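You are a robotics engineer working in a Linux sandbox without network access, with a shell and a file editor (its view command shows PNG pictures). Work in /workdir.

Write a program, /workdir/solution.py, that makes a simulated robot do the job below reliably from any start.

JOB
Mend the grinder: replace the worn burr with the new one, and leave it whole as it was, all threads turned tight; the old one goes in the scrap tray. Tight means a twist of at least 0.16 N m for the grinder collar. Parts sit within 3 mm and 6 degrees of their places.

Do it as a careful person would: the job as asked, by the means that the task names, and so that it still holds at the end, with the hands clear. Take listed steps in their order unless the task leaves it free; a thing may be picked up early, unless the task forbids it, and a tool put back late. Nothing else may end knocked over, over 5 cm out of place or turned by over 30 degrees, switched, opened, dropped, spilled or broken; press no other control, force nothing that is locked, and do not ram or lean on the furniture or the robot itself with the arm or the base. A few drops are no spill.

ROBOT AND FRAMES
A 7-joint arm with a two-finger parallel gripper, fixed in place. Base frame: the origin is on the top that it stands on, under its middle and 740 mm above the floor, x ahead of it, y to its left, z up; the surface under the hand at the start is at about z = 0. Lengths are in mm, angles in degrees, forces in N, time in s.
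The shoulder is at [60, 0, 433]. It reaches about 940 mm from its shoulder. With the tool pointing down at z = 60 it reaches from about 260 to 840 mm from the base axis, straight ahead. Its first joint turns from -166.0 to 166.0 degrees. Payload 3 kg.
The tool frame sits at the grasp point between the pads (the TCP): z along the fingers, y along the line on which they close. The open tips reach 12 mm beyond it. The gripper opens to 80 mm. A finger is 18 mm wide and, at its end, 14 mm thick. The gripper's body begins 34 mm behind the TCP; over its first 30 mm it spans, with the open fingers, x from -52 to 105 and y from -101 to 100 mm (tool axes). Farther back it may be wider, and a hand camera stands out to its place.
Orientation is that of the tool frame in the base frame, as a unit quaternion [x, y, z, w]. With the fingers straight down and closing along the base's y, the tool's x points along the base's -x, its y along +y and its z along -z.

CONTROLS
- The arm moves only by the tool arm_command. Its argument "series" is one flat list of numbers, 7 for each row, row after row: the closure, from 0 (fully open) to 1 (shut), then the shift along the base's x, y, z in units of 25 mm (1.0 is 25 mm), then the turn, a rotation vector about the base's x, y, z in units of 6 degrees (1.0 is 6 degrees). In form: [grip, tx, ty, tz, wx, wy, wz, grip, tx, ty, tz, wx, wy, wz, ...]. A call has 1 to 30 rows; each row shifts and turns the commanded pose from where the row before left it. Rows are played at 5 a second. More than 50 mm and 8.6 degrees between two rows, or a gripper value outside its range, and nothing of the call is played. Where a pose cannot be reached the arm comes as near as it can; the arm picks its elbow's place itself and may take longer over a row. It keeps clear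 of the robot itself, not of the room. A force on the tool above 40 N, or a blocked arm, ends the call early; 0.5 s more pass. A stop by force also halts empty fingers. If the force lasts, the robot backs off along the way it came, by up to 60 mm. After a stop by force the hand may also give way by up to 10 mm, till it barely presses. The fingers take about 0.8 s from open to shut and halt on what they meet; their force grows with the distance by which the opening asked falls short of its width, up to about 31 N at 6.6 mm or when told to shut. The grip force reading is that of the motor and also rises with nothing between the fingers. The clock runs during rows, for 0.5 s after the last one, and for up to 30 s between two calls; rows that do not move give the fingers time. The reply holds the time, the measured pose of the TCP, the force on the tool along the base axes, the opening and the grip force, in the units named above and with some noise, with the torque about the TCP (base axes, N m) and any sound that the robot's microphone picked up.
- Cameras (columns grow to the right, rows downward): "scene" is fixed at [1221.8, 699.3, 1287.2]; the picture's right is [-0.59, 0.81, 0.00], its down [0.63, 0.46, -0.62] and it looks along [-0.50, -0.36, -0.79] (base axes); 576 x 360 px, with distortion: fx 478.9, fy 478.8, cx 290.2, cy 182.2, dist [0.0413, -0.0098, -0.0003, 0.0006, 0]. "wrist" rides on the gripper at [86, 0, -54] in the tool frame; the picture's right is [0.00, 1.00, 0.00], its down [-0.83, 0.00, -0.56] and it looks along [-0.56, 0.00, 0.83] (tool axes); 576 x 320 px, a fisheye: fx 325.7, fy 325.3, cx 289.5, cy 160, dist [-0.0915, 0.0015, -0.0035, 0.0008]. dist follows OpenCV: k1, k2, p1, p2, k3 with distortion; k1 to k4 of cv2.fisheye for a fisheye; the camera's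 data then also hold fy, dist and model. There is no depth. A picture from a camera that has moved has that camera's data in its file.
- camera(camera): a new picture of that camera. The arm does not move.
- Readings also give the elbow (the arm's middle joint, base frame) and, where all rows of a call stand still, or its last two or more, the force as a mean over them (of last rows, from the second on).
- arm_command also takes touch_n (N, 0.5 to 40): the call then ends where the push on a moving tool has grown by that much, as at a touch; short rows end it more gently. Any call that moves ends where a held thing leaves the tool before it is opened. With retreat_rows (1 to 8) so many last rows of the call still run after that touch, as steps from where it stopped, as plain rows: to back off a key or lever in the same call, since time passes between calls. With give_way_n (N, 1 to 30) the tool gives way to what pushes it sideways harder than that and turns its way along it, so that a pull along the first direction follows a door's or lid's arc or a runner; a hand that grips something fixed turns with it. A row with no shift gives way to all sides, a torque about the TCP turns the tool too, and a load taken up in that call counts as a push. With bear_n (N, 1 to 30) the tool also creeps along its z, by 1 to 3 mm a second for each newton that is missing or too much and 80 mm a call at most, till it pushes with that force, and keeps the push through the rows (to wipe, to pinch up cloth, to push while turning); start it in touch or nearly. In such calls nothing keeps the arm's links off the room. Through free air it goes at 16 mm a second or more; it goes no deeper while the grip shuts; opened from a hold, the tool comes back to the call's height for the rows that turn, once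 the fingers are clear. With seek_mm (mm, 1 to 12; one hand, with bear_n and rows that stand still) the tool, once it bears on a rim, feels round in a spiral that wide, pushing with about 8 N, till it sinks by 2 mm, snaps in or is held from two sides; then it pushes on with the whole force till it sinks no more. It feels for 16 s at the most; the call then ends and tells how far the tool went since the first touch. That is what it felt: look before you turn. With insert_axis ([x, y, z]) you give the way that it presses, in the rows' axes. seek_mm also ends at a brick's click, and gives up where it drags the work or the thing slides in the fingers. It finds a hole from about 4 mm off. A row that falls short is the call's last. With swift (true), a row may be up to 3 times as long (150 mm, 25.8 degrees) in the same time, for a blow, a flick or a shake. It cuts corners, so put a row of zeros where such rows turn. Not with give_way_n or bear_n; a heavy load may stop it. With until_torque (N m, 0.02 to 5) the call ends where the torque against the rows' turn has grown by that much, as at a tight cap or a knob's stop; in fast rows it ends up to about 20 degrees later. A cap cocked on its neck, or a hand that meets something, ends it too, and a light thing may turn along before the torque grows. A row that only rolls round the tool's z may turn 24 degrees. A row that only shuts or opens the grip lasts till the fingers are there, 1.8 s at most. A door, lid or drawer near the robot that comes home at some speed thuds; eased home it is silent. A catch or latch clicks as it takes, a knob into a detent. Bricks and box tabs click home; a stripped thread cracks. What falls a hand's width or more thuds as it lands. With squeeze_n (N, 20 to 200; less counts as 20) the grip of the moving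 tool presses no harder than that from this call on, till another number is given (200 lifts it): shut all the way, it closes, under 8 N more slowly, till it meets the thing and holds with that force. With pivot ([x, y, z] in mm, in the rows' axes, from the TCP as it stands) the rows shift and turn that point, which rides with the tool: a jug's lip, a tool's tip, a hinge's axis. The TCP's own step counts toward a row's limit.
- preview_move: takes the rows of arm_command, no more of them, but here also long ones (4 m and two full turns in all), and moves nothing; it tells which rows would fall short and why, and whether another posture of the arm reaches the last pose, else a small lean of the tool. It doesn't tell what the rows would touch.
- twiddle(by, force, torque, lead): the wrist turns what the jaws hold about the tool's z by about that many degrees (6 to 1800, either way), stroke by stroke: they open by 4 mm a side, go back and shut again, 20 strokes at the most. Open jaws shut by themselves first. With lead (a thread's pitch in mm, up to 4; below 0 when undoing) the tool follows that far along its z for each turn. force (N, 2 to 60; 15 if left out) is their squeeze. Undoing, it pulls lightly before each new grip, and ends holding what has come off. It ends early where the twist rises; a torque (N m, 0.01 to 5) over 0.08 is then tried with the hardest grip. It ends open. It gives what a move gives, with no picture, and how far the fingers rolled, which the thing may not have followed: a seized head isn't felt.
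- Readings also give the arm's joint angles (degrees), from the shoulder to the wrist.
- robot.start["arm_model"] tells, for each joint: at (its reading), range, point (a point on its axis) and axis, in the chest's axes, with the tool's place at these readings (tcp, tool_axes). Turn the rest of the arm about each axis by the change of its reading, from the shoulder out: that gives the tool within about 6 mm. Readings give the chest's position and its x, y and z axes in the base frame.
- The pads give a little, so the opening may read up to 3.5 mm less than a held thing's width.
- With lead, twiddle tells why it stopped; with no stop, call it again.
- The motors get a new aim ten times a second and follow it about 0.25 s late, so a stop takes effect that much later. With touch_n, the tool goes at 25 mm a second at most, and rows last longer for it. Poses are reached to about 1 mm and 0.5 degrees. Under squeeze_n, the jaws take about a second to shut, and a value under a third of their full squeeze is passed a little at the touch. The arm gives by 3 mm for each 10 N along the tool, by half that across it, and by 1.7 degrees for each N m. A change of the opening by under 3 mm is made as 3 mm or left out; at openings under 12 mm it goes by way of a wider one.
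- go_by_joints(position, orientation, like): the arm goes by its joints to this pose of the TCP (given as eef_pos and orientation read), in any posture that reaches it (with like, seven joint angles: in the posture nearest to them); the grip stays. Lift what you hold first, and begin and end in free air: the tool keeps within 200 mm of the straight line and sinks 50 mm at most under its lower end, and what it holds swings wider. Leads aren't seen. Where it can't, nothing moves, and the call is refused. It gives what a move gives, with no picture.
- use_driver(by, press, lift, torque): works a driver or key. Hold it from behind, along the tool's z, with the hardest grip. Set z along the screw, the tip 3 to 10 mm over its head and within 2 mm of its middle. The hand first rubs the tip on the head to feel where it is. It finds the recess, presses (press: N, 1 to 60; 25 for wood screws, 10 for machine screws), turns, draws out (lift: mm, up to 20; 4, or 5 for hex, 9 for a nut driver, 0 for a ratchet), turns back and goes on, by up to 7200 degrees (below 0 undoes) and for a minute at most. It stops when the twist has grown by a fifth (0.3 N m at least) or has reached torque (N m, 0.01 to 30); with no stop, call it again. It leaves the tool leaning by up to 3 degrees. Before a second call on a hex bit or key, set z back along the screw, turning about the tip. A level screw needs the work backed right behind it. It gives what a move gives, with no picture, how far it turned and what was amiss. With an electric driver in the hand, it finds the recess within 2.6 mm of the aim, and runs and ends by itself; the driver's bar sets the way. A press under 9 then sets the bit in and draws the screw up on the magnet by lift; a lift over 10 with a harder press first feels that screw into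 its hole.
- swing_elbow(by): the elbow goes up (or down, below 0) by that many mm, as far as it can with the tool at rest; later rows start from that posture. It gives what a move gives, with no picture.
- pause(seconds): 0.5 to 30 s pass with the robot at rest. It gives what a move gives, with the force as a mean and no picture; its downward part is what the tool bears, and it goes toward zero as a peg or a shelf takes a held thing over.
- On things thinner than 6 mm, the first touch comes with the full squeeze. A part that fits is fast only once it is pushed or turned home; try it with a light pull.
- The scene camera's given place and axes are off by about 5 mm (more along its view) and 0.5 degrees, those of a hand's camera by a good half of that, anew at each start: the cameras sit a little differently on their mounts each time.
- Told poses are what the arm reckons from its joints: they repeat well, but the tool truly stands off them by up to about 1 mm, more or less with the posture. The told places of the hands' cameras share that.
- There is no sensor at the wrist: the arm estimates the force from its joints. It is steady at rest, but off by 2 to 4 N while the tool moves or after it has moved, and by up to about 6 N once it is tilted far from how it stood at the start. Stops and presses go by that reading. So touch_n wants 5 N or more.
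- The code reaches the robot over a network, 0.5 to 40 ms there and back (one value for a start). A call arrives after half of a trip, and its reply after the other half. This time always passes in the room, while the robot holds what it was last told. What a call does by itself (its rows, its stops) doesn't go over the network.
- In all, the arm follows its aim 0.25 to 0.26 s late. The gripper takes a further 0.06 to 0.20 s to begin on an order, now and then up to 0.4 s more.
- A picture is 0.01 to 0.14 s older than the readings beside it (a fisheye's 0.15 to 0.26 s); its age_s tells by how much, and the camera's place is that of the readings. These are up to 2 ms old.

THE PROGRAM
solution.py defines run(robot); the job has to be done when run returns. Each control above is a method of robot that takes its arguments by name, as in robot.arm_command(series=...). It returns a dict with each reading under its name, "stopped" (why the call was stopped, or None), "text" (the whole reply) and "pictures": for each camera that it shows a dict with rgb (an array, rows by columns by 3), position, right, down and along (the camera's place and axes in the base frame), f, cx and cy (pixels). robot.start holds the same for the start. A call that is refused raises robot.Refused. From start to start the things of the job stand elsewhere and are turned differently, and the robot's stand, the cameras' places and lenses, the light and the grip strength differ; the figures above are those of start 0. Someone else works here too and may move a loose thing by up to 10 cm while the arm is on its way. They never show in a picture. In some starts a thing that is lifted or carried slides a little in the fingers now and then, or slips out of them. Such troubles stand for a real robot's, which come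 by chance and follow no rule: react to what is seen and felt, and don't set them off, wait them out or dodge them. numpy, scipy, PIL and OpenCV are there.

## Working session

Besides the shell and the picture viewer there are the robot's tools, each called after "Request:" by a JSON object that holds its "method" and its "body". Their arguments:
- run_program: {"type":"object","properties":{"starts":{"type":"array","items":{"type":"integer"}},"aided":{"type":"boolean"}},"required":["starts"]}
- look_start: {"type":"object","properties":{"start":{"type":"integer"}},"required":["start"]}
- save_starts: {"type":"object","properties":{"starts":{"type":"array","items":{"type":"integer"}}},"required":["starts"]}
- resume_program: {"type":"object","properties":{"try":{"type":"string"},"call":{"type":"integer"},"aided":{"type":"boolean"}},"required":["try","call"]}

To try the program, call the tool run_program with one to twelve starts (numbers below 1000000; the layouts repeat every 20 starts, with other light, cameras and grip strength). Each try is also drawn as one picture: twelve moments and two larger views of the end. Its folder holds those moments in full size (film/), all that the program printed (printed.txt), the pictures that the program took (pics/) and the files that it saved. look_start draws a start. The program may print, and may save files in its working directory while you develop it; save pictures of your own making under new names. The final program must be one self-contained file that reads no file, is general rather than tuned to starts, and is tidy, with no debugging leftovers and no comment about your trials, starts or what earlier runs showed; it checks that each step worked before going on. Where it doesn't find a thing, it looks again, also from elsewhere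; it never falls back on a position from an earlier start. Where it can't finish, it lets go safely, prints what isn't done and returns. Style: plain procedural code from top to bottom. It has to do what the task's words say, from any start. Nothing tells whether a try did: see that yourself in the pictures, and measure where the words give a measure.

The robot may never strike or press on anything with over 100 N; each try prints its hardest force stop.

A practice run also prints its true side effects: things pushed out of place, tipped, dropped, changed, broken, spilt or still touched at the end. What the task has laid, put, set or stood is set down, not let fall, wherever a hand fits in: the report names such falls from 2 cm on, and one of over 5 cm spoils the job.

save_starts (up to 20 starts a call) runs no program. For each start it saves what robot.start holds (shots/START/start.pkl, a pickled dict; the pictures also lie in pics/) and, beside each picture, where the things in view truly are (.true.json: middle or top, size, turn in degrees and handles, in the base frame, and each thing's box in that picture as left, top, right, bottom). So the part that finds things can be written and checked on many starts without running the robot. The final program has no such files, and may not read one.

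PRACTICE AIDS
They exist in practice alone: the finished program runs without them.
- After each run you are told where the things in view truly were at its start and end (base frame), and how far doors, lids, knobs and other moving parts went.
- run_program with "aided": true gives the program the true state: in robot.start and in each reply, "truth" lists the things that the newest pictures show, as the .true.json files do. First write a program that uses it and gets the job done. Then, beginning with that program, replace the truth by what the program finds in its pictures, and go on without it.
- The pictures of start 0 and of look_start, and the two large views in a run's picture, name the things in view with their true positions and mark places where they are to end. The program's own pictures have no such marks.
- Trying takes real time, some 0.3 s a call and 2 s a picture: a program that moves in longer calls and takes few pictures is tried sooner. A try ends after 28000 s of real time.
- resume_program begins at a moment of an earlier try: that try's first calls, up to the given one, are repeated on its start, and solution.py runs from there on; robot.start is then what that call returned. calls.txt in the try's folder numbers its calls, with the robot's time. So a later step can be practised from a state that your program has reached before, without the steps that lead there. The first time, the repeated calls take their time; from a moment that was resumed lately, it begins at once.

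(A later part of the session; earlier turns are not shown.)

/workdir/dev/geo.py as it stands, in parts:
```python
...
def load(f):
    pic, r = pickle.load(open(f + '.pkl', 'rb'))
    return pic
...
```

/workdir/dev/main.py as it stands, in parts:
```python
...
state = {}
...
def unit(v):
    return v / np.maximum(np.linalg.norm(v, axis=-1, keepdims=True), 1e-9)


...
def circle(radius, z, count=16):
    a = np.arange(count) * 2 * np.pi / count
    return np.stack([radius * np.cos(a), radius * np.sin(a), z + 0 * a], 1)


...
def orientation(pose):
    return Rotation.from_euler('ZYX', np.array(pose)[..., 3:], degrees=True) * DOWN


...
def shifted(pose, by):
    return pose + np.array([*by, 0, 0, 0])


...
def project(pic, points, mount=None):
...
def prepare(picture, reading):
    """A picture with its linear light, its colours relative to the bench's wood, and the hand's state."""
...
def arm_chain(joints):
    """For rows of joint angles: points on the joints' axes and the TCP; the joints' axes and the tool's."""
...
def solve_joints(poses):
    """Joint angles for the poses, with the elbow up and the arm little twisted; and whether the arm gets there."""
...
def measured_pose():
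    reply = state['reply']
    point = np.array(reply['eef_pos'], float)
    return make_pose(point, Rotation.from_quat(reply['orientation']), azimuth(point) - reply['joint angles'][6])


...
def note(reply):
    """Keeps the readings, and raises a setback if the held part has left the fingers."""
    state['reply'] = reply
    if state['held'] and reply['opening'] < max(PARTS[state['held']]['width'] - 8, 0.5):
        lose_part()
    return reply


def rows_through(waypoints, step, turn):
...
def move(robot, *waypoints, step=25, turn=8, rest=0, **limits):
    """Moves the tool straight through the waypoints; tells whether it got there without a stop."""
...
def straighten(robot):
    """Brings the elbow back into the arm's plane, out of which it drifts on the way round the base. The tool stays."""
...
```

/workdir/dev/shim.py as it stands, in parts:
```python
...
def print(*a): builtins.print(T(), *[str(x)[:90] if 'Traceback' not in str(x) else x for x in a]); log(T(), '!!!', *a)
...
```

```bash
cd /workdir/dev; for s in 183 2057; do head -12 ../runs/060_start$s/log.txt | cut -c1-420 | sed 's/  */ /g'; echo; done; for s in 2083 2023 2117 2069; do head -8 ../runs/060_start$s/log.txt | cut -c1-220 | sed 's/  */ /g'; echo; done; grep -h REFUSED ../runs/0[456]*/log.txt | sed 's/^ *\[[^]]*\] //' | cut -c1-160 | sort | uniq -c | sort -rn | head
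```

```text
 [1 1s] go_by_joints REFUSED it found no way there; nothing moved
 [3 1s] arm_command [-68.9, 425.8, 480.0] op 79.9 F [-0.8, -0.2, -0.5] ["out of reach, approached as far as the arm can: row 6 (row 6: the arm would meet the robot's body; short by 23.0 mm and 0.0 degrees)"]
[3 4s] stop {'step': 25} [-67.5 -21. 0.2 0.8 0.2 -0. ]
 [4 6s] go_by_joints REFUSED it found no way there; nothing moved
 [5 6s] arm_command [-37.8, 437.1, 523.5] op 79.9 F [-0.3, -0.7, 0.9] ["out of reach, approached as far as the arm can: row 9 (row 9: the arm would meet the robot's body; short by 5.0 mm and 0.0 degrees)"]
[5 8s] stop {'step': 5, 'touch_n': 12} [-207.9 -15.3 43.5 2.1 0.1 -0. ]
 [6 8s] arm_command [-37.8, 437.1, 523.5] op 79.9 F [-0.3, -0.6, 0.8] ["out of reach, approached as far as the arm can: row 1 (row 1: the arm would meet the robot's body; short by 7.0 mm and 0.0 degrees)"]
[6 9s] stop {'step': 8} [ -0.1 0. -50. 0. 0. 0. ]
 [6 9s] go_by_joints REFUSED it found no way there; nothing moved
[6 9s] !!! the hand did not get through; trying again
 [7 9s] arm_command [-37.8, 437.1, 523.5] op 79.9 F [-0.3, -0.7, 0.8] ["out of reach, approached as far as the arm can: row 1 (row 1: the arm would meet the robot's body; short by 8.0 mm and 0.0 degrees)"]
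[7 10s] stop {'step': 8} [ -0.1 0. -30. 0. 0. 0. ]

 [1 1s] go_by_joints REFUSED it found no way there; nothing moved
 [3 1s] arm_command [-22.0, 443.0, 479.9] op 79.9 F [0.4, -0.1, 1.8] ["out of reach, approached as far as the arm can: row 9 (row 9: the arm would meet the robot's body; short by 11.0 mm and 0.0 degrees)"]
[3 5s] stop {'step': 25} [-23.2 -6.3 -0.2 0.5 0.1 -0.2]
 [4 5s] arm_command [-21.9, 442.8, 481.0] op 79.9 F [0.5, 0.2, 1.7] ["out of reach, approached as far as the arm can: row 1 (row 1: the arm would meet the robot's body; short by 6.0 mm and 0.0 degrees)"]
[4 6s] stop {'step': 8} [ 0.1 -0.3 -48.9 0. 0. 0. ]
 [4 6s] go_by_joints REFUSED it found no way there; nothing moved
 [5 6s] arm_command [-21.9, 442.8, 481.0] op 79.9 F [0.6, 0.0, 1.9] ["out of reach, approached as far as the arm can: row 2 (row 2: the arm would meet the robot's body; short by 4.0 mm and 0.0 degrees)"]
[5 6s] stop {'step': 5, 'touch_n': 12} [-202. -10.4 1. 2.9 -0. -0.1]
 [6 6s] arm_command [-21.9, 442.8, 481.0] op 79.9 F [0.7, -0.2, 2.0] ["out of reach, approached as far as the arm can: row 1 (row 1: the arm would meet the robot's body; short by 7.0 mm and 0.0 degrees)"]
[6 7s] stop {'step': 8} [ -0. -0.1 -50. 0. 0. 0. ]
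 [6 7s] go_by_joints REFUSED it found no way there; nothing moved
[6 7s] !!! the hand did not get through; trying again

 [1 1s] straighten [ 55. -16. 49. 122. 13. 69. 98.] [ 70. -12. 36. 123. 8. 68. 102.]
 [2 2s] straighten [ 70. -12. 36. 123. 8. 68. 102.] [ 90. -10. 17. 123. 3. 68. 106.]
[39 49s] survey mount [-2.6 -0.3 -0.2 0.1 -0.1 0.1] G [218.9 445.5 0. ] tray [ 11.9 325.5 4. ] burr [319.8 740.5 0. ] lean [0. 0.] m 0.94 [60.7, 2.5, 9.6, 142.4, -0.5, 35.1, -44.5]
[43 56s] pic 11 see lid [219. 445.4 224. ] lean [0. 0.] m 0.91 
[48 63s] grip lid [218.2 445.9 248.9 115.6 -0.1 -0.1] err op 21.0 j [ 60. 6. 10. 143. -2. 32. -44.]
[54 74s] pic 12 held lid [ 0.7 0.2 24.9] [-0.1 -0. ] change [-0.1 0.2 0. ] at [408.8 636.2 38.1] 
[56 80s] down False [ 1. 0.6 -0. ] F [-0.7, -1.1, -0.5] [408.8 636.2 10.9 121.2 -0.1 -0. ] [ 59. 69. 3. 70. -4. 41. -58.]
[61 85s] pic 13 see lid [409.6 635.5 0. ] lean [0. 0.] m 0.84 

 [1 1s] straighten [ 74. -14. 35. 124. 9. 68. 104.] [ 86. -12. 23. 124. 5. 67. 107.]
 [2 2s] straighten [ 86. -12. 23. 124. 5. 67. 107.] [107. -12. 4. 124. 1. 67. 110.]
[39 49s] survey mount [-0.8 -1.5 -3.5 0. 0.1 -0.2] G [219.3 445.3 0. ] tray [ 10.8 326.8 4. ] burr [324.5 740.5 0. ] lean [0. 0.] m 0.94 [61.1, 2.6, 9.2, 142.3, -0.8, 35.2, -44.6]
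[43 55s] pic 11 see lid [219.3 445.2 224. ] lean [0. 0.] m 0.89 
[47 61s] grip lid [219.1 445.3 249. 115.1 -0.2 -0.1] err op 21.1 j [ 71. 6. -1. 143. 0. 31. -45.]
[52 71s] pic 12 held lid [ 0.1 0. 25. ] [-0.2 0. ] change [-0.2 0. 0. ] at [409.2 635.7 37.8] 
[54 77s] down False [1.3 0.8 0. ] F [0.5, -1.9, 1.6] [409.3 635.3 11. 121.2 -0.2 0. ] [ 62. 69. -1. 70. 1. 41. -61.]
[59 82s] pic 13 see lid [409.9 635.3 0. ] lean [0. 0.] m 0.82 

 [10 14s] go_by_joints REFUSED it found no way there; nothing moved
 [14 18s] straighten [125. -26. -29. 134. -13. 69. 48.] [106. -23. -11. 135. -5. 68. 42.]
[51 66s] survey mount [ 5.9 2.6 -6.7 0.4 -0.3 -0. ] G [218.6 445.7 0. ] tray [ 11.6 326.7 4. ] burr [231.2 707.7 0. ] lean [0. 0.] m 0.89 [59.7, 2.4, 10.7, 142.5, -0.7, 34.8, -44.5]
[55 72s] pic 14 see lid [218.4 445.7 224. ] lean [0. 0.] m 0.90 
[59 78s] grip lid [218.4 446. 249.1 115.6 -0.1 0.1] err op 20.7 j [ 71. 6. -1. 143. 0. 32. -46.]
 [62 81s] arm_command [361.0, 587.7, 127.0] op 0.0 F [-0.4, 1.9, -1.0] ['heard: thud', 'stopped in row 23: the held thing left the tool; the commanded pose is now the measured one']
[62 86s] !!! the lid slipped out of the fingers; trying again
 [77 111s] straighten [ 28. 44. 42. 94. -34. 56. -151.] [ 43. 37. 23. 95. -18. 52. -160.]

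 [1 1s] straighten [-12. -24. -34. 132. -14. 69. -38.] [-30. -21. -18. 132. -7. 68. -45.]
 [5 7s] straighten [-55. -25. 28. 134. 12. 69. 70.] [-38. -22. 14. 134. 6. 68. 76.]
[39 47s] survey mount [ 1.3 0. -5.5 0.1 -0.2 0. ] G [ 445.1 -219.3 0. ] tray [324.6 -11.8 4. ] burr [ 723.7 -277.8 0. ] lean [0. 0.] m 0.92 [-27.4, -1.8, -2.2, 148.0, -0.1, 33.8, -45.1]
[42 52s] pic 11 see lid [ 445. -219.5 224. ] lean [0. 0.] m 0.90 
[46 58s] grip lid [ 444.8 -220. 249.2 15.6 -0.2 -0. ] err op 20.9 j [-27. 2. -3. 148. 0. 30. -46.]
[51 68s] pic 12 held lid [-0.6 -0. 25.2] [-0.2 -0. ] change [-0.3 -0. 0. ] at [ 595.2 -449.7 38.4] 
[53 74s] down False [ 0.6 -0.5 -0.1] F [-1.3, 2.1, 2.5] [ 594.5 -449.5 11.2 20. -0.2 -0. ] [-39. 64. -1. 80. 2. 35. -61.]
[58 81s] pic 13 see lid [ 594.7 -449.7 0. ] lean [0. 0.] m 0.80 

     61 go_by_joints REFUSED it found no way there; nothing moved
```

```bash
cd /workdir/dev; ls ../runs/060_start183/film; python3 - <<'E'
import cv2, numpy as np, glob
fs=['/workdir/runs/060_start183/pics/000_scene.png','/workdir/runs/060_start183/pics/000_wrist.png','/workdir/runs/060_start2057/pics/000_scene.png','/workdir/runs/060_start2057/pics/000_wrist.png','/workdir/shots/2002/pics/000_scene.png','/workdir/shots/2008/pics/000_scene.png']
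ims=[cv2.resize(cv2.imread(f),(720,430)) for f in fs]
cv2.imwrite('/workdir/pics/m2.png',np.vstack([np.hstack(ims[i:i+2]) for i in (0,2,4)]))
E
cat ../runs/060_start183/pics/000_scene.json | head -c 600
```

```text
00_0s.png
01_6s.png
02_16s.png
03_21s.png
04_26s.png
05_32s.png
06_32s.png
07_37s.png
08_42s.png
09_47s.png
10_52s.png
11_57s.png
{"position": [15.3, 1041.8, 973.5], "right": [-0.9672, -0.2539, 0.0], "down": [-0.2086, 0.7946, -0.5702], "along": [0.1448, -0.5516, -0.8215], "f": 389.3, "cx": 290.2, "cy": 182.2, "fy": 389.3, "dist": [0.0413, -0.0098, -0.0003, 0.0006, 0], "model": "radial", "age_s": 0.093}
```

View /workdir/pics/m2.png

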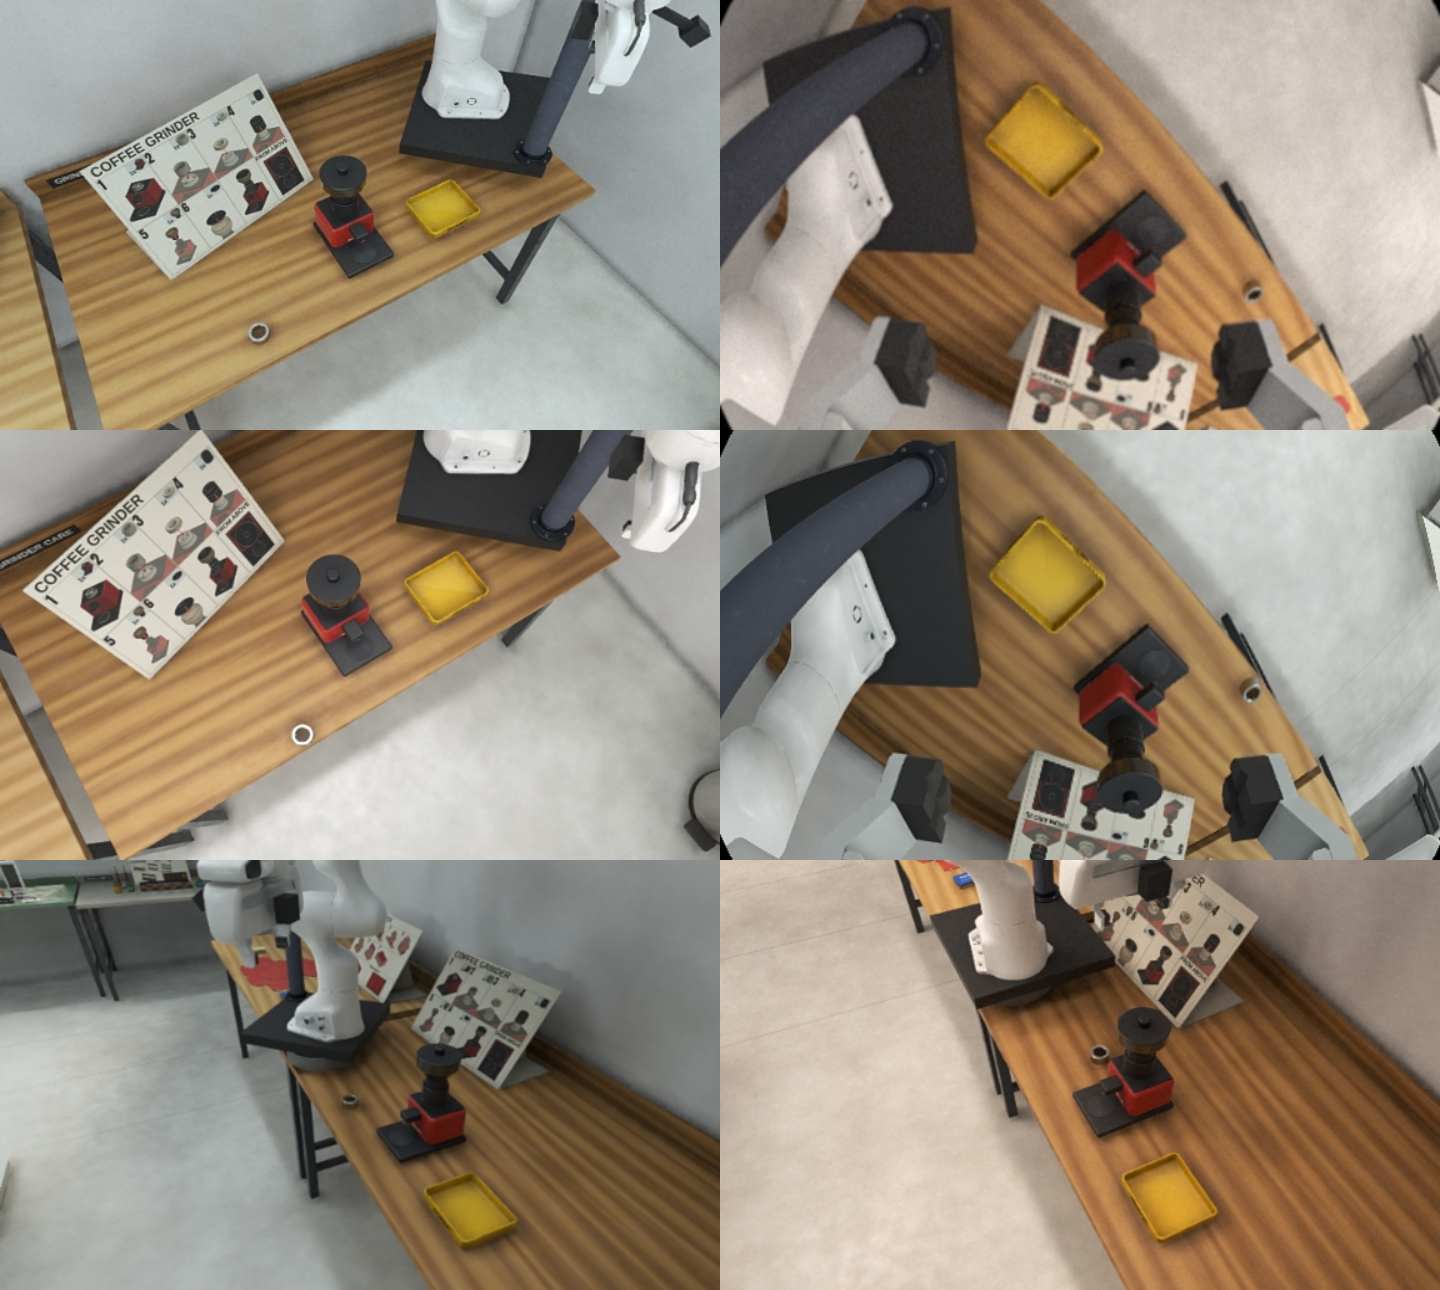

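```bash
cd /workdir/dev; cat > t102.py <<'E'
import pickle, numpy as np, cv2, glob
import main as M
from scipy.optimize import least_squares
np.set_printoptions(precision=0, suppress=True, linewidth=200)
d=pickle.load(open('/workdir/shots/2057/start.pkl','rb'))
M.state.update(reply=d, arm=d['arm_model'], wood={}, held=None, closure=0, mount=np.zeros(6))
S=M.prepare(d['pictures']['scene'],d); W=M.prepare(d['pictures']['wrist'],d)
us=np.array([552/1.25,(522-430)/430*360]); uw=np.array([(918-720)/1.25,(477-430)/430*320])
r=least_squares(lambda p:np.r_[M.project(S,p)-us,M.project(W,p)-uw],[-150,190,100]); print(r.x,r.fun)
print([k for k in d], d['text'])
print(np.array(d['arm_model']['point'])+[0,0,433])
ims=[]
for f in sorted(glob.glob('/workdir/shots/*/start.pkl')):
    d=pickle.load(open(f,'rb')); S=M.prepare(d['pictures']['scene'],d)
    zs=np.arange(100,1500,20); P=np.c_[0*zs+r.x[0],0*zs+r.x[1],zs]; uv=M.project(S,P)
    ok=(uv>0).all(1)&(uv<[576,360]).all(1)
    if ok.any(): ims.append((zs[ok].max(),f,S))
ims.sort(key=lambda a:-a[0]); print([(a[0],a[1].split('/')[-2]) for a in ims[:8]])
out=[]
for z,f,S in ims[:4]:
    im=cv2.resize(S['rgb'][...,::-1].copy(),None,fx=1.3,fy=1.3)
    for z in range(100,1100,100):
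        u=M.project(S,np.array([r.x[0],r.x[1],z]))*1.3
        cv2.circle(im,tuple(int(v) for v in u),2,(0,0,255),-1); cv2.putText(im,str(z),(int(u[0])+15,int(u[1])),0,0.4,(0,0,255))
    out.append(im)
cv2.imwrite('/workdir/pics/m3.png',np.vstack([np.hstack(out[:2]),np.hstack(out[2:])]))
E
python3 t102.py
```

```text
[-161.  180.  110.] [ 0.  0. -0.  0.]
['stopped', 'text', 'time', 'eef_pos', 'orientation', 'contact_force', 'ft_torque', 'opening', 'finger_force', 'joint angles', 'elbow', 'chest position', 'chest axes', 'pictures', 'arm_model'] time: 0.0
eef_pos: [-157.3, 379.3, 516.0]
orientation: [-0.002, 1.0, 0.001, 0.001]
contact_force: [0.2, 0.0, 0.2]
ft_torque: [0.0, 0.03, -0.02]
opening: 79.9
finger_force: 0.0
joint angles: [45.3, -48.4, 55.4, 126.3, 37.9, 86.9, 86.7]
elbow: [-133.0, -98.0, 678.0]
chest position: [0.0, -0.0, 433.0]
chest axes: [[1.0, 0.0, 0.0], [0.0, 1.0, 0.0], [0.0, 0.0, 1.0]]
[[  60.    0.  433.]
 [  60.    0.  433.]
 [-106. -168.  643.]
 [-133.  -98.  678.]
 [-162.  291.  723.]
 [-162.  291.  723.]
 [-158.  379.  616.]]
[(np.int64(1040), '2137'), (np.int64(1000), '13'), (np.int64(860), '2103'), (np.int64(840), '2017'), (np.int64(780), '2077'), (np.int64(660), '17'), (np.int64(640), '10'), (np.int64(620), '2037')]
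```

View /workdir/pics/m3.png

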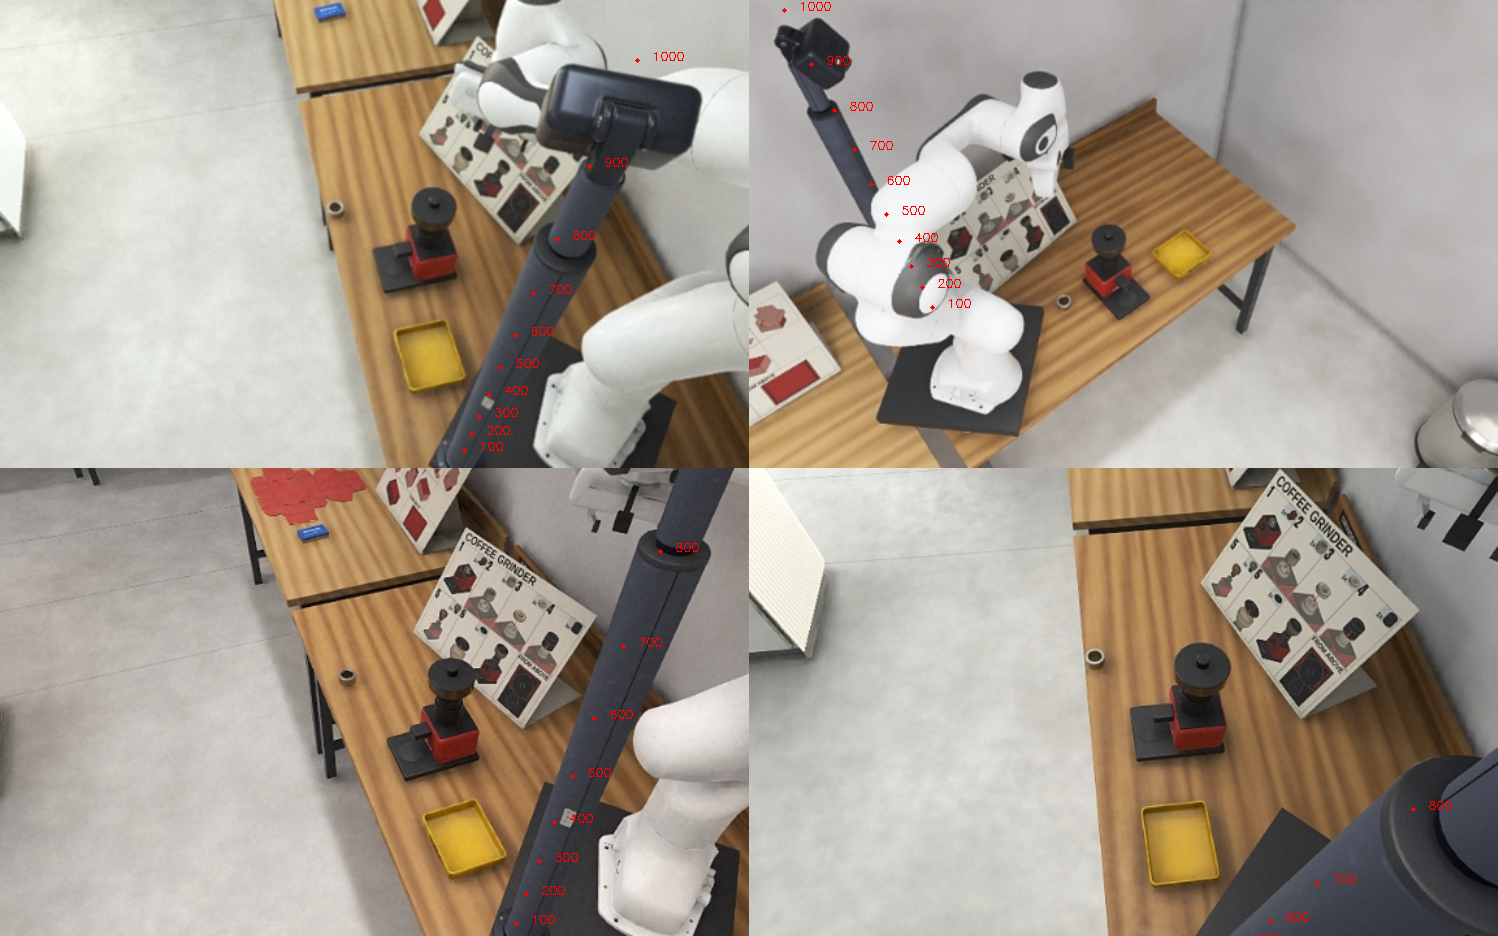

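```bash
cd /workdir/dev; cat > exp8.py <<'E'


def run(robot):
    np.set_printoptions(precision=0, suppress=True, linewidth=200)
    state.update(reply=robot.start, arm=robot.start['arm_model'], wood={}, held=None, closure=0, screwed=True)
    def show(tag):
        r = state['reply']; j = np.array(r['joint angles']); p = arm_chain(j[None])[0][0]
        a, b = p[3, :2], p[4, :2]; d = unit(b - a); o = np.array([-161, 180]) - a
        extra = [l[:140] for l in r['text'].split('\n') if 'reach' in l or 'elbow' in l or 'press' in l]
        print(tag, j, np.array(r['eef_pos']), 'post left of forearm by %.0f' % (d[0] * o[1] - d[1] * o[0]), r['contact_force'], extra)
    show('start')
    for name, row in (('+x', [0, 1, 0, 0, 0, 0, 0]), ('+x2', [0, 2, 0, 0, 0, 0, 0]), ('+y', [0, 0, 1, 0, 0, 0, 0])):
        print(name, robot.preview_move(series=row * 8)['text'][:300])
    for _ in range(3):
        try:
            note(robot.swing_elbow(by=40)); show('swing')
        except robot.Refused as e:
            print('refused', e)
    straighten(robot); show('straight')
    for _ in range(5):
        move(robot, shifted(measured_pose(), [50, 5, 0])); show('x')
E
cat main.py exp8.py > ../solution.py
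```

```text
(no output)
```

Request:
{"method": "run_program", "body": {"starts": [183,2057,2117], "aided": true}}

```text
start 183: the program ran to its end; ended at 9 s after 12 calls; force stops 0; side effects: none; picture: runs/061_start183/film.png
truly, at the start (base frame, mm): new burr middle [321.0, 740.0, 12.0], turned 119.0 degrees; bean hopper middle [219.0, 445.0, 187.0], turned -135.0 degrees; hopper lid middle [219.0, 445.0, 239.0], turned -135.0 degrees; grinder collar middle [219.0, 445.0, 133.0], turned -135.0 degrees; scrap tray top [14.0, 325.0, 4.0], turned -135.0 degrees
truly, at the end (base frame, mm): new burr middle [321.0, 740.0, 12.0], turned 119.0 degrees; bean hopper middle [219.0, 445.0, 187.0], turned -135.0 degrees; hopper lid middle [219.0, 445.0, 239.0], turned -135.0 degrees; grinder collar middle [219.0, 445.0, 133.0], turned -135.0 degrees; scrap tray top [14.0, 325.0, 4.0], turned -135.0 degrees
 0.0, 0.0] ['elbow: [-132.0, -97.0, 679.0]']
+x would fall short: row 4, 5, 6, 7, 8 (row 4: the arm would meet the robot's body; short by 13.0 mm and 0.0 degrees; another posture of the arm reaches the last pose)
+x2 would fall short: row 2, 3, 4, 5, 6, 7, 8 (row 2: the arm would meet the robot's body; short by 18.0 mm and 0.0 degrees; another posture of the arm reaches the last pose)
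+y would fall short: row 7, 8 (row 7: the arm would meet the robot's body; short by 14.0 mm and 0.0 degrees; another posture of the arm reaches the last pose)
swing [ 53. -41.  52. 127.  31.  82.  92.] [-154.  380.  516.] post left of forearm by 27 [0.1, 0.8, -0.2] ['elbow: [-91.9, -95.0, 706.0]']
swing [ 53. -41.  52. 127.  31.  82.  92.] [-154.  380.  516.] post left of forearm by 27 [0.0, 0.8, -0.2] ['elbow: [-92.1, -95.9, 705.9]', 'out of reach, approached as far as the arm can: row 1']
swing [ 53. -41.  52. 127.  31.  82.  92.] [-154.  380.  516.] post left of forearm by 27 [0.1, 0.8, -0.2] ['elbow: [-92.1, -95.9, 705.9]', 'out of reach, approached as far as the arm can: row 1']
straight [ 53. -41.  52. 127.  31.  82.  92.] [-154.  380.  516.] post left of forearm by 27 [0.1, 0.8, -0.2] ['elbow: [-92.1, -95.9, 705.9]', 'out of reach, approached as far as the arm can: row 1']
x [ 34. -58.  55. 128.  44.  94.  74.] [-104.  386.  516.] post left of forearm by 15 [-1.0, 0.1, -1.1] ['elbow: [-180.9, -79.1, 639.0]']
x [  2. -92.  48. 126.  64. 125.  49.] [-62. 389. 516.] post left of forearm by -29 [0.3, 0.7, -0.3] ['elbow: [-260.1, 51.9, 475.0]', "out of reach, approached as far as the arm can: row 3 (row 3: the arm would meet the robot's body; short by 8.0 mm and 0.0 degrees)"]
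x [ -6. -98.  45. 126.  67. 131.  42.] [-38. 391. 516.] post left of forearm by -32 [-1.3, 0.2, -0.1] ['elbow: [-252.0, 94.1, 448.1]', "out of reach, approached as far as the arm can: row 2 (row 2: the arm would meet the robot's body; short by 9.0 mm and 0.0 degrees)"]
x [ -6. -98.  45. 126.  67. 131.  42.] [-38. 392. 516.] post left of forearm by -32 [-1.2, 0.2, -0.1] ['elbow: [-252.0, 94.1, 448.1]', "out of reach, approached as far as the arm can: row 1 (row 1: the arm would meet the robot's body; short by 17.0 mm and 0.0 degrees)"]
x [ -6. -98.  45. 126.  67. 131.  42.] [-38. 392. 516.] post left of forearm by -32 [-1.3, 0.2, -0.1] ['elbow: [-252.0, 94.1, 448.1]', "out of reach, approached as far as the arm can: row 1 (row 1: the arm would meet the robot's body; short by 17.0 mm and 0.0 degrees)"]

start 2057: the program ran to its end; ended at 9 s after 12 calls; force stops 0; side effects: none; picture: runs/061_start2057/film.png
truly, at the start (base frame, mm): new burr middle [232.0, 706.0, 12.0], turned 39.0 degrees; bean hopper middle [219.0, 445.0, 187.0], turned -135.0 degrees; hopper lid middle [219.0, 445.0, 239.0], turned -135.0 degrees; grinder collar middle [219.0, 445.0, 133.0], turned -135.0 degrees; scrap tray top [14.0, 325.0, 4.0], turned -135.0 degrees
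truly, at the end (base frame, mm): new burr middle [232.0, 706.0, 12.0], turned 39.0 degrees; bean hopper middle [219.0, 445.0, 187.0], turned -135.0 degrees; hopper lid middle [219.0, 445.0, 239.0], turned -135.0 degrees; grinder collar middle [219.0, 445.0, 133.0], turned -135.0 degrees; scrap tray top [14.0, 325.0, 4.0], turned -135.0 degrees
, 0.2] ['elbow: [-133.0, -98.0, 678.0]']
+x would fall short: row 4, 5, 6, 7, 8 (row 4: the arm would meet the robot's body; short by 13.0 mm and 0.0 degrees; another posture of the arm reaches the last pose)
+x2 would fall short: row 2, 3, 4, 5, 6, 7, 8 (row 2: the arm would meet the robot's body; short by 10.0 mm and 0.0 degrees; another posture of the arm reaches the last pose)
+y would fall short: row 7, 8 (row 7: the arm would meet the robot's body; short by 11.0 mm and 0.0 degrees; another posture of the arm reaches the last pose)
swing [ 53. -41.  52. 127.  32.  82.  92.] [-157.  379.  516.] post left of forearm by 24 [0.4, -0.7, -0.2] ['elbow: [-93.9, -97.1, 704.0]']
swing [ 53. -41.  52. 127.  32.  82.  92.] [-157.  379.  516.] post left of forearm by 24 [0.4, -0.6, 0.0] ['elbow: [-93.9, -97.1, 704.0]', 'out of reach, approached as far as the arm can: row 1']
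swing [ 53. -41.  52. 127.  32.  82.  92.] [-157.  379.  516.] post left of forearm by 24 [0.3, -0.6, 0.0] ['elbow: [-93.9, -97.1, 704.0]', 'out of reach, approached as far as the arm can: row 1']
straight [ 53. -41.  52. 127.  32.  82.  92.] [-157.  379.  516.] post left of forearm by 24 [0.3, -0.6, 0.0] ['elbow: [-93.9, -97.1, 704.0]', 'out of reach, approached as far as the arm can: row 1']
x [ 35. -57.  54. 128.  43.  93.  75.] [-106.  384.  516.] post left of forearm by 17 [0.1, -0.4, 2.2] ['elbow: [-175.1, -83.2, 644.1]']
x [  3. -91.  48. 126.  64. 123.  50.] [-65. 389. 516.] post left of forearm by -29 [-1.2, -0.3, 0.0] ['elbow: [-259.9, 44.1, 481.1]', "out of reach, approached as far as the arm can: row 3 (row 3: the arm would meet the robot's body; short by 8.0 mm and 0.0 degrees)"]
x [ -7. -98.  45. 126.  67. 131.  42.] [-39. 391. 516.] post left of forearm by -33 [-0.6, -0.5, -2.3] ['elbow: [-252.0, 95.2, 447.1]', "out of reach, approached as far as the arm can: row 2 (row 2: the arm would meet the robot's body; short by 7.0 mm and 0.0 degrees)"]
x [ -7. -98.  45. 126.  67. 131.  42.] [-39. 391. 516.] post left of forearm by -32 [-0.7, -0.6, -2.0] ['elbow: [-251.9, 94.1, 448.1]', "out of reach, approached as far as the arm can: row 1 (row 1: the arm would meet the robot's body; short by 17.0 mm and 0.0 degrees)"]
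x [ -7. -98.  45. 126.  67. 131.  42.] [-39. 391. 516.] post left of forearm by -32 [-0.7, -0.5, -2.0] ['elbow: [-251.9, 94.1, 448.1]', "out of reach, approached as far as the arm can: row 1 (row 1: the arm would meet the robot's body; short by 17.0 mm and 0.0 degrees)"]

start 2117: the program ran to its end; ended at 9 s after 12 calls; force stops 0; side effects: none; picture: runs/061_start2117/film.png
truly, at the start (base frame, mm): new burr middle [232.0, 706.0, 12.0], turned 39.0 degrees; bean hopper middle [219.0, 445.0, 187.0], turned -135.0 degrees; hopper lid middle [219.0, 445.0, 239.0], turned -135.0 degrees; grinder collar middle [219.0, 445.0, 133.0], turned -135.0 degrees; scrap tray top [14.0, 325.0, 4.0], turned -135.0 degrees
truly, at the end (base frame, mm): new burr middle [232.0, 706.0, 12.0], turned 39.0 degrees; bean hopper middle [219.0, 445.0, 187.0], turned -135.0 degrees; hopper lid middle [219.0, 445.0, 239.0], turned -135.0 degrees; grinder collar middle [219.0, 445.0, 133.0], turned -135.0 degrees; scrap tray top [14.0, 325.0, 4.0], turned -135.0 degrees
start [ 94. -24.  14. 131.   6.  72. 106.] [-94. 404. 509.] post left of forearm by 127 [0.0, 0.2, 0.2] ['elbow: [43.0, -55.0, 755.1]']
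+x every row is in reach
+x2 every row is in reach
+y every row is in reach
swing [ 94. -24.  14. 131.   6.  72. 106.] [-94. 404. 509.] post left of forearm by 127 [0.1, 0.0, 0.3] ['elbow: [43.0, -55.0, 755.1]', 'out of reach, approached as far as the arm can: row 1']
swing [ 94. -24.  14. 131.   6.  72. 106.] [-94. 404. 509.] post left of forearm by 127 [0.1, 0.0, -0.1] ['elbow: [43.0, -55.0, 755.1]', 'out of reach, approached as far as the arm can: row 1']
swing [ 94. -24.  14. 131.   6.  72. 106.] [-94. 404. 509.] post left of forearm by 127 [-0.1, -0.1, 0.1] ['elbow: [43.0, -55.0, 755.1]', 'out of reach, approached as far as the arm can: row 1']
straight [112. -23.  -1. 131.  -0.  72. 111.] [-94. 404. 509.] post left of forearm by 144 [0.8, 1.9, 3.6] ['elbow: [79.0, -43.1, 756.1]']
x [109. -25.  -4. 132.  -2.  72. 106.] [-44. 408. 509.] post left of forearm by 175 [0.6, 2.6, 1.3] ['elbow: [84.1, -53.0, 753.9]']
x [107. -26.  -8. 133.  -4.  72. 101.] [  6. 414. 509.] post left of forearm by 207 [-1.5, 2.0, 2.1] ['elbow: [90.0, -58.0, 753.1]']
x [106. -26. -13. 133.  -6.  73.  96.] [ 57. 419. 509.] post left of forearm by 237 [0.2, 1.0, -1.2] ['elbow: [95.1, -58.8, 752.1]']
x [102. -25. -16. 132.  -7.  73.  90.] [106. 424. 509.] post left of forearm by 263 [-1.7, 2.5, 0.3] ['elbow: [94.9, -55.0, 753.0]']
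x [101. -23. -21. 129.  -8.  72.  84.] [157. 429. 509.] post left of forearm by 287 [0.1, 1.2, 1.4] ['elbow: [98.9, -46.2, 753.9]']
```

```bash
cd /workdir/dev; cat > exp8.py <<'E'


def run(robot):
    np.set_printoptions(precision=0, suppress=True, linewidth=200)
    state.update(reply=robot.start, arm=robot.start['arm_model'], wood={}, held=None, closure=0, screwed=True)
    out = []
    def show(tag):
        r = state['reply']; j = np.array(r['joint angles']); p = arm_chain(j[None])[0][0]
        a, b = p[3, :2], p[4, :2]; d = unit(b - a); o = np.array([-161, 180]) - a
        extra = [l[:140] for l in r['text'].split('\n') if 'reach' in l or 'press' in l]
        out.append(' '.join(map(str, (tag, j, np.array(r['eef_pos']), 'post %.0f' % (d[0] * o[1] - d[1] * o[0]), r['contact_force'], extra))))
    def scan():
        here = measured_pose(); goal = np.array([170, 452, 480, -5, 0, 0.])
        for dist in (60, 120, 200):
            for dz in (-120, -40, 40, 120):
                line = []
                for a in range(-20, 101, 10):
                    via = shifted(here, [dist * np.cos(np.radians(a)), dist * np.sin(np.radians(a)), dz])
                    r = robot.preview_move(series=rows_through([via, goal], 25, 8)[:30].ravel().tolist())
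                    t = r['text']
                    line.append('OK' if 'every row' in t else '%2s' % t.split('row ')[1].split(',')[0].split(' ')[0])
                out.append('%d %d %s' % (dist, dz, ' '.join(line)))
        out.append(str({k: v for k, v in r.items() if k != 'pictures'}))
    show('start'); scan()
    note(robot.swing_elbow(by=40)); show('swing'); scan()
    pose = np.array([170, 452, 480, -5, 0, 0.])
    try:
        note(robot.go_by_joints(position=pose[:3].tolist(), orientation=orientation(pose).as_quat().tolist(), like=solve_joints(pose[None])[0][0].tolist())); show('joints')
    except robot.Refused as e: out.append(str(e))
    open('log.txt', 'w').write('\n'.join(out))
E
cat main.py exp8.py > ../solution.py
```

```text
(no output)
```

Request:
{"method": "run_program", "body": {"starts": [183,2057], "aided": true}}

```text
start 183: the program ran to its end; ended at 4 s after 314 calls; force stops 0; side effects: none; picture: runs/062_start183/film.png
truly, at the start (base frame, mm): new burr middle [321.0, 740.0, 12.0], turned 119.0 degrees; bean hopper middle [219.0, 445.0, 187.0], turned -135.0 degrees; hopper lid middle [219.0, 445.0, 239.0], turned -135.0 degrees; grinder collar middle [219.0, 445.0, 133.0], turned -135.0 degrees; scrap tray top [14.0, 325.0, 4.0], turned -135.0 degrees
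truly, at the end (base frame, mm): new burr middle [321.0, 740.0, 12.0], turned 119.0 degrees; bean hopper middle [219.0, 445.0, 187.0], turned -135.0 degrees; hopper lid middle [219.0, 445.0, 239.0], turned -135.0 degrees; grinder collar middle [219.0, 445.0, 133.0], turned -135.0 degrees; scrap tray top [14.0, 325.0, 4.0], turned -135.0 degrees

start 2057: the program ran to its end; ended at 8 s after 314 calls; force stops 0; side effects: none; picture: runs/062_start2057/film.png
truly, at the start (base frame, mm): new burr middle [232.0, 706.0, 12.0], turned 39.0 degrees; bean hopper middle [219.0, 445.0, 187.0], turned -135.0 degrees; hopper lid middle [219.0, 445.0, 239.0], turned -135.0 degrees; grinder collar middle [219.0, 445.0, 133.0], turned -135.0 degrees; scrap tray top [14.0, 325.0, 4.0], turned -135.0 degrees
truly, at the end (base frame, mm): new burr middle [232.0, 706.0, 12.0], turned 39.0 degrees; bean hopper middle [219.0, 445.0, 187.0], turned -135.0 degrees; hopper lid middle [219.0, 445.0, 239.0], turned -135.0 degrees; grinder collar middle [219.0, 445.0, 133.0], turned -135.0 degrees; scrap tray top [14.0, 325.0, 4.0], turned -135.0 degrees
```

```bash
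cd /workdir/runs; cat 062_start183/log.txt; echo; cat 062_start2057/log.txt
```

```text
start [ 45. -48.  55. 126.  38.  87.  87.] [-154.  380.  516.] post 10 [0.0, 0.0, 0.0] []
60 -120  9  8  8  8  8  9  9 10 11 11 11 12 12
60 -40  5  5  5  5  5  7  7  7  7  8  8  8  9
60 40  5  5  5  5  5  6  6  6  7  7  8  8  9
60 120  7  7  6  6  6  7  7  7  8  8  9  9 10
120 -120  8  7  6  6  7  8 10 12 12 13 14 15 16
120 -40  7  6  5  5  7  7  9  9 10 11 12 13 13
120 40  6  5  5  5  6  6  7  7  8  9 10 11 12
120 120  6  5  5  5  5  6  6  6  6  6  6  7  7
200 -120  7  6  5  5  6 11 11 10 10 10 10 10 18
200 -40  6  5  5  5  6  8  8  9  8  8  8  8  9
200 40  6  5  4  4  5  6  6  7  7  7  7  7  8
200 120  6  5  5  5  5  6  6  6  6  6  7  7  7
{'stopped': None, 'text': "would fall short: row 7, 8, 9, 10, 16, 17, 18, 19, 20, 21, 22, 23, 24, 25, 26, 27 (row 7: the arm would meet the robot's body; short by 7.0 mm and 0.0 degrees; another posture of the arm reaches the last pose)", 'would fall short': "row 7, 8, 9, 10, 16, 17, 18, 19, 20, 21, 22, 23, 24, 25, 26, 27 (row 7: the arm would meet the robot's body; short by 7.0 mm and 0.0 degrees; another posture of the arm reaches the last pose)", 'truth': [{'name': 'new burr', 'centre': [321.0, 740.0, 12.0], 'size': [42.0, 42.0, 24.0], 'yaw': 119.0, 'tilt': 0, 'foot_top_z': [0.0, 24.0]}, {'name': 'bean hopper', 'centre': [219.0, 445.0, 187.0], 'size': [92.0, 92.0, 88.0], 'yaw': -135.0, 'tilt': 0, 'foot_top_z': [143.0, 231.0]}, {'name': 'hopper lid', 'centre': [219.0, 445.0, 239.0], 'size': [94.0, 94.0, 29.0], 'yaw': -135.0, 'tilt': 0, 'foot_top_z': [224.0, 253.0]}, {'name': 'grinder collar', 'centre': [219.0, 445.0, 133.0], 'size': [58.0, 58.0, 47.0], 'yaw': -135.0, 'tilt': 0, 'foot_top_z': [109.0, 156.0]}, {'name': 'scrap tray', 'top': [14.0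, 325.0, 4.0], 'size': [134.0, 114.0], 'yaw': -135.0}]}
swing [ 53. -41.  52. 127.  31.  82.  92.] [-154.  380.  516.] post 27 [0.3, -0.4, -0.2] []
60 -120  9  8  8  8  8  9  9 10 11 11 11 12 12
60 -40  5  5  5  5  6  7  7  7  8  9  9  9  9
60 40  5  5  5  6  6  6  6  6  7  7  8  8  9
60 120  7  7  7  7  7  7  7  7  8  8  9  9 10
120 -120  8  7  6  6  7  8 10 11 12 13 14 15 15
120 -40  7  6  5  6  7  8  9  9 10 11 12 13 13
120 40  6  5  5  5  6  6  6  7  8  9 10 11 12
120 120  6  5  5  5  6  6  6  6  6  6  6  7  7
200 -120  7  6  5  6  7 11 11 10 10 10 10 10 18
200 -40  6  5  5  5  6  8  8  9  8  8  8  8  9
200 40  6  5  5  5  6  6  6  7  7  7  7  8  8
200 120  6  5  5  5  6  6  6  6  6  6  7  7  7
{'stopped': None, 'text': "would fall short: row 7, 8, 9, 10, 16, 17, 18, 19, 20, 21, 22, 23, 24, 25, 26, 27 (row 7: the arm would meet the robot's body; short by 7.0 mm and 0.0 degrees; another posture of the arm reaches the last pose)", 'would fall short': "row 7, 8, 9, 10, 16, 17, 18, 19, 20, 21, 22, 23, 24, 25, 26, 27 (row 7: the arm would meet the robot's body; short by 7.0 mm and 0.0 degrees; another posture of the arm reaches the last pose)", 'truth': [{'name': 'new burr', 'centre': [321.0, 740.0, 12.0], 'size': [42.0, 42.0, 24.0], 'yaw': 119.0, 'tilt': 0, 'foot_top_z': [0.0, 24.0]}, {'name': 'bean hopper', 'centre': [219.0, 445.0, 187.0], 'size': [92.0, 92.0, 88.0], 'yaw': -135.0, 'tilt': 0, 'foot_top_z': [143.0, 231.0]}, {'name': 'hopper lid', 'centre': [219.0, 445.0, 239.0], 'size': [94.0, 94.0, 29.0], 'yaw': -135.0, 'tilt': 0, 'foot_top_z': [224.0, 253.0]}, {'name': 'grinder collar', 'centre': [219.0, 445.0, 133.0], 'size': [58.0, 58.0, 47.0], 'yaw': -135.0, 'tilt': 0, 'foot_top_z': [109.0, 156.0]}, {'name': 'scrap tray', 'top': [14.0, 325.0, 4.0], 'size': [134.0, 114.0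], 'yaw': -135.0}]}
it found no way there; nothing moved
start [ 45. -48.  55. 126.  38.  87.  87.] [-157.  379.  516.] post 7 [0.2, 0.0, 0.2] []
60 -120  9  8  8  8  8  9  9 10 11 11 12 12 12
60 -40  5  5  5  5  5  6  7  7  7  8  9  9 10
60 40  5  5  5  5  5  6  6  6  7  8  8  8  9
60 120  7  7  7  6  6  7  7  7  8  8  9 10 10
120 -120  8  7  7  6  7  9 10 12 12 13 14 15 16
120 -40  7  6  5  5  6  7  9  9 10 11 12 13 14
120 40  6  5  5  5  5  6  7  7  8  9 10 11 12
120 120  6  5  5  5  5  6  6  6  6  6  6  7  7
200 -120  8  6  5  5  6 11 12 10 10 10 10 10 18
200 -40  6  5  5  5  5  8  8  9  9  8  8  8  9
200 40  6  5  5  5  5  6  7  7  7  7  7  8  8
200 120  6  5  5  5  5  6  6  6  6  6  7  7  7
{'stopped': None, 'text': "would fall short: row 7, 8, 9, 10, 16, 17, 18, 19, 20, 21, 22, 23, 24, 25, 26, 27 (row 7: the arm would meet the robot's body; short by 6.0 mm and 0.0 degrees; another posture of the arm reaches the last pose)", 'would fall short': "row 7, 8, 9, 10, 16, 17, 18, 19, 20, 21, 22, 23, 24, 25, 26, 27 (row 7: the arm would meet the robot's body; short by 6.0 mm and 0.0 degrees; another posture of the arm reaches the last pose)", 'truth': [{'name': 'new burr', 'centre': [232.0, 706.0, 12.0], 'size': [42.0, 42.0, 24.0], 'yaw': 39.0, 'tilt': 0, 'foot_top_z': [0.0, 24.0]}, {'name': 'bean hopper', 'centre': [219.0, 445.0, 187.0], 'size': [92.0, 92.0, 88.0], 'yaw': -135.0, 'tilt': 0, 'foot_top_z': [143.0, 231.0]}, {'name': 'hopper lid', 'centre': [219.0, 445.0, 239.0], 'size': [94.0, 94.0, 29.0], 'yaw': -135.0, 'tilt': 0, 'foot_top_z': [224.0, 253.0]}, {'name': 'grinder collar', 'centre': [219.0, 445.0, 133.0], 'size': [58.0, 58.0, 47.0], 'yaw': -135.0, 'tilt': 0, 'foot_top_z': [109.0, 156.0]}, {'name': 'scrap tray', 'top': [14.0, 325.0, 4.0], 'size': [134.0, 114.0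], 'yaw': -135.0}]}
swing [ 53. -41.  52. 127.  32.  82.  92.] [-157.  379.  516.] post 24 [-0.1, -0.6, 0.2] []
60 -120  9  8  8  8  8  9  9 10 11 11 12 12 12
60 -40  5  5  5  6  7  7  7  8  8  9  9  9  9
60 40  5  5  5  5  6  6  6  7  7  7  8  8  9
60 120  7  7  7  7  7  7  7  8  8  8  9  9 10
120 -120  8  7  7  6  7  9 10 11 12 13 14 15 15
120 -40  7  6  5  6  7  8  9  9 10 11 12 13 14
120 40  6  5  5  5  6  6  7  7  8  9 10 11 12
120 120  6  5  5  5  6  6  6  6  6  6  6  7  7
200 -120  8  6  5  6  7 11 12 10 10 10 10 10 18
200 -40  6  5  5  5  7  8  9  9  9  8  8  8  9
200 40  6  5  5  5  6  6  7  7  7  7  7  8  8
200 120  6  5  5  5  6  6  6  6  6  6  7  7  7
{'stopped': None, 'text': "would fall short: row 7, 8, 9, 10, 16, 17, 18, 19, 20, 21, 22, 23, 24, 25, 26, 27 (row 7: the arm would meet the robot's body; short by 9.0 mm and 0.0 degrees; another posture of the arm reaches the last pose)", 'would fall short': "row 7, 8, 9, 10, 16, 17, 18, 19, 20, 21, 22, 23, 24, 25, 26, 27 (row 7: the arm would meet the robot's body; short by 9.0 mm and 0.0 degrees; another posture of the arm reaches the last pose)", 'truth': [{'name': 'new burr', 'centre': [232.0, 706.0, 12.0], 'size': [42.0, 42.0, 24.0], 'yaw': 39.0, 'tilt': 0, 'foot_top_z': [0.0, 24.0]}, {'name': 'bean hopper', 'centre': [219.0, 445.0, 187.0], 'size': [92.0, 92.0, 88.0], 'yaw': -135.0, 'tilt': 0, 'foot_top_z': [143.0, 231.0]}, {'name': 'hopper lid', 'centre': [219.0, 445.0, 239.0], 'size': [94.0, 94.0, 29.0], 'yaw': -135.0, 'tilt': 0, 'foot_top_z': [224.0, 253.0]}, {'name': 'grinder collar', 'centre': [219.0, 445.0, 133.0], 'size': [58.0, 58.0, 47.0], 'yaw': -135.0, 'tilt': 0, 'foot_top_z': [109.0, 156.0]}, {'name': 'scrap tray', 'top': [14.0, 325.0, 4.0], 'size': [134.0, 114.0], 'yaw': -135.0}]}
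it found no way there; nothing moved
```

Request:
{"method": "save_starts", "body": {"starts": [3003,3023,3043,3063,3083,3103,3123,3143,3163,3183,3017,3037,3057,3077,3097,3117,3137,3157,3177,3197]}}

```text
shots/3003: start.pkl, pics/000_scene.true.json, pics/000_wrist.true.json
shots/3023: start.pkl, pics/000_scene.true.json, pics/000_wrist.true.json
shots/3043: start.pkl, pics/000_scene.true.json, pics/000_wrist.true.json
shots/3063: start.pkl, pics/000_scene.true.json, pics/000_wrist.true.json
shots/3083: start.pkl, pics/000_scene.true.json, pics/000_wrist.true.json
shots/3103: start.pkl, pics/000_scene.true.json, pics/000_wrist.true.json
shots/3123: start.pkl, pics/000_scene.true.json, pics/000_wrist.true.json
shots/3143: start.pkl, pics/000_scene.true.json, pics/000_wrist.true.json
shots/3163: start.pkl, pics/000_scene.true.json, pics/000_wrist.true.json
shots/3183: start.pkl, pics/000_scene.true.json, pics/000_wrist.true.json
shots/3017: start.pkl, pics/000_scene.true.json, pics/000_wrist.true.json
shots/3037: start.pkl, pics/000_scene.true.json, pics/000_wrist.true.json
shots/3057: start.pkl, pics/000_scene.true.json, pics/000_wrist.true.json
shots/3077: start.pkl, pics/000_scene.true.json, pics/000_wrist.true.json
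shots/3097: start.pkl, pics/000_scene.true.json, pics/000_wrist.true.json
shots/3117: start.pkl, pics/000_scene.true.json, pics/000_wrist.true.json
shots/3137: start.pkl, pics/000_scene.true.json, pics/000_wrist.true.json
shots/3157: start.pkl, pics/000_scene.true.json, pics/000_wrist.true.json
shots/3177: start.pkl, pics/000_scene.true.json, pics/000_wrist.true.json
shots/3197: start.pkl, pics/000_scene.true.json, pics/000_wrist.true.json
```

Request:
{"method": "save_starts", "body": {"starts": [3203,3223,3243,3263,3283,3303,3323,3343,3363,3383,3217,3237,3257,3277,3297,3317,3337,3357,3377,3397]}}

```text
shots/3203: start.pkl, pics/000_scene.true.json, pics/000_wrist.true.json
shots/3223: start.pkl, pics/000_scene.true.json, pics/000_wrist.true.json
shots/3243: start.pkl, pics/000_scene.true.json, pics/000_wrist.true.json
shots/3263: start.pkl, pics/000_scene.true.json, pics/000_wrist.true.json
shots/3283: start.pkl, pics/000_scene.true.json, pics/000_wrist.true.json
shots/3303: start.pkl, pics/000_scene.true.json, pics/000_wrist.true.json
shots/3323: start.pkl, pics/000_scene.true.json, pics/000_wrist.true.json
shots/3343: start.pkl, pics/000_scene.true.json, pics/000_wrist.true.json
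shots/3363: start.pkl, pics/000_scene.true.json, pics/000_wrist.true.json
shots/3383: start.pkl, pics/000_scene.true.json, pics/000_wrist.true.json
shots/3217: start.pkl, pics/000_scene.true.json, pics/000_wrist.true.json
shots/3237: start.pkl, pics/000_scene.true.json, pics/000_wrist.true.json
shots/3257: start.pkl, pics/000_scene.true.json, pics/000_wrist.true.json
shots/3277: start.pkl, pics/000_scene.true.json, pics/000_wrist.true.json
shots/3297: start.pkl, pics/000_scene.true.json, pics/000_wrist.true.json
shots/3317: start.pkl, pics/000_scene.true.json, pics/000_wrist.true.json
shots/3337: start.pkl, pics/000_scene.true.json, pics/000_wrist.true.json
shots/3357: start.pkl, pics/000_scene.true.json, pics/000_wrist.true.json
shots/3377: start.pkl, pics/000_scene.true.json, pics/000_wrist.true.json
shots/3397: start.pkl, pics/000_scene.true.json, pics/000_wrist.true.json
```

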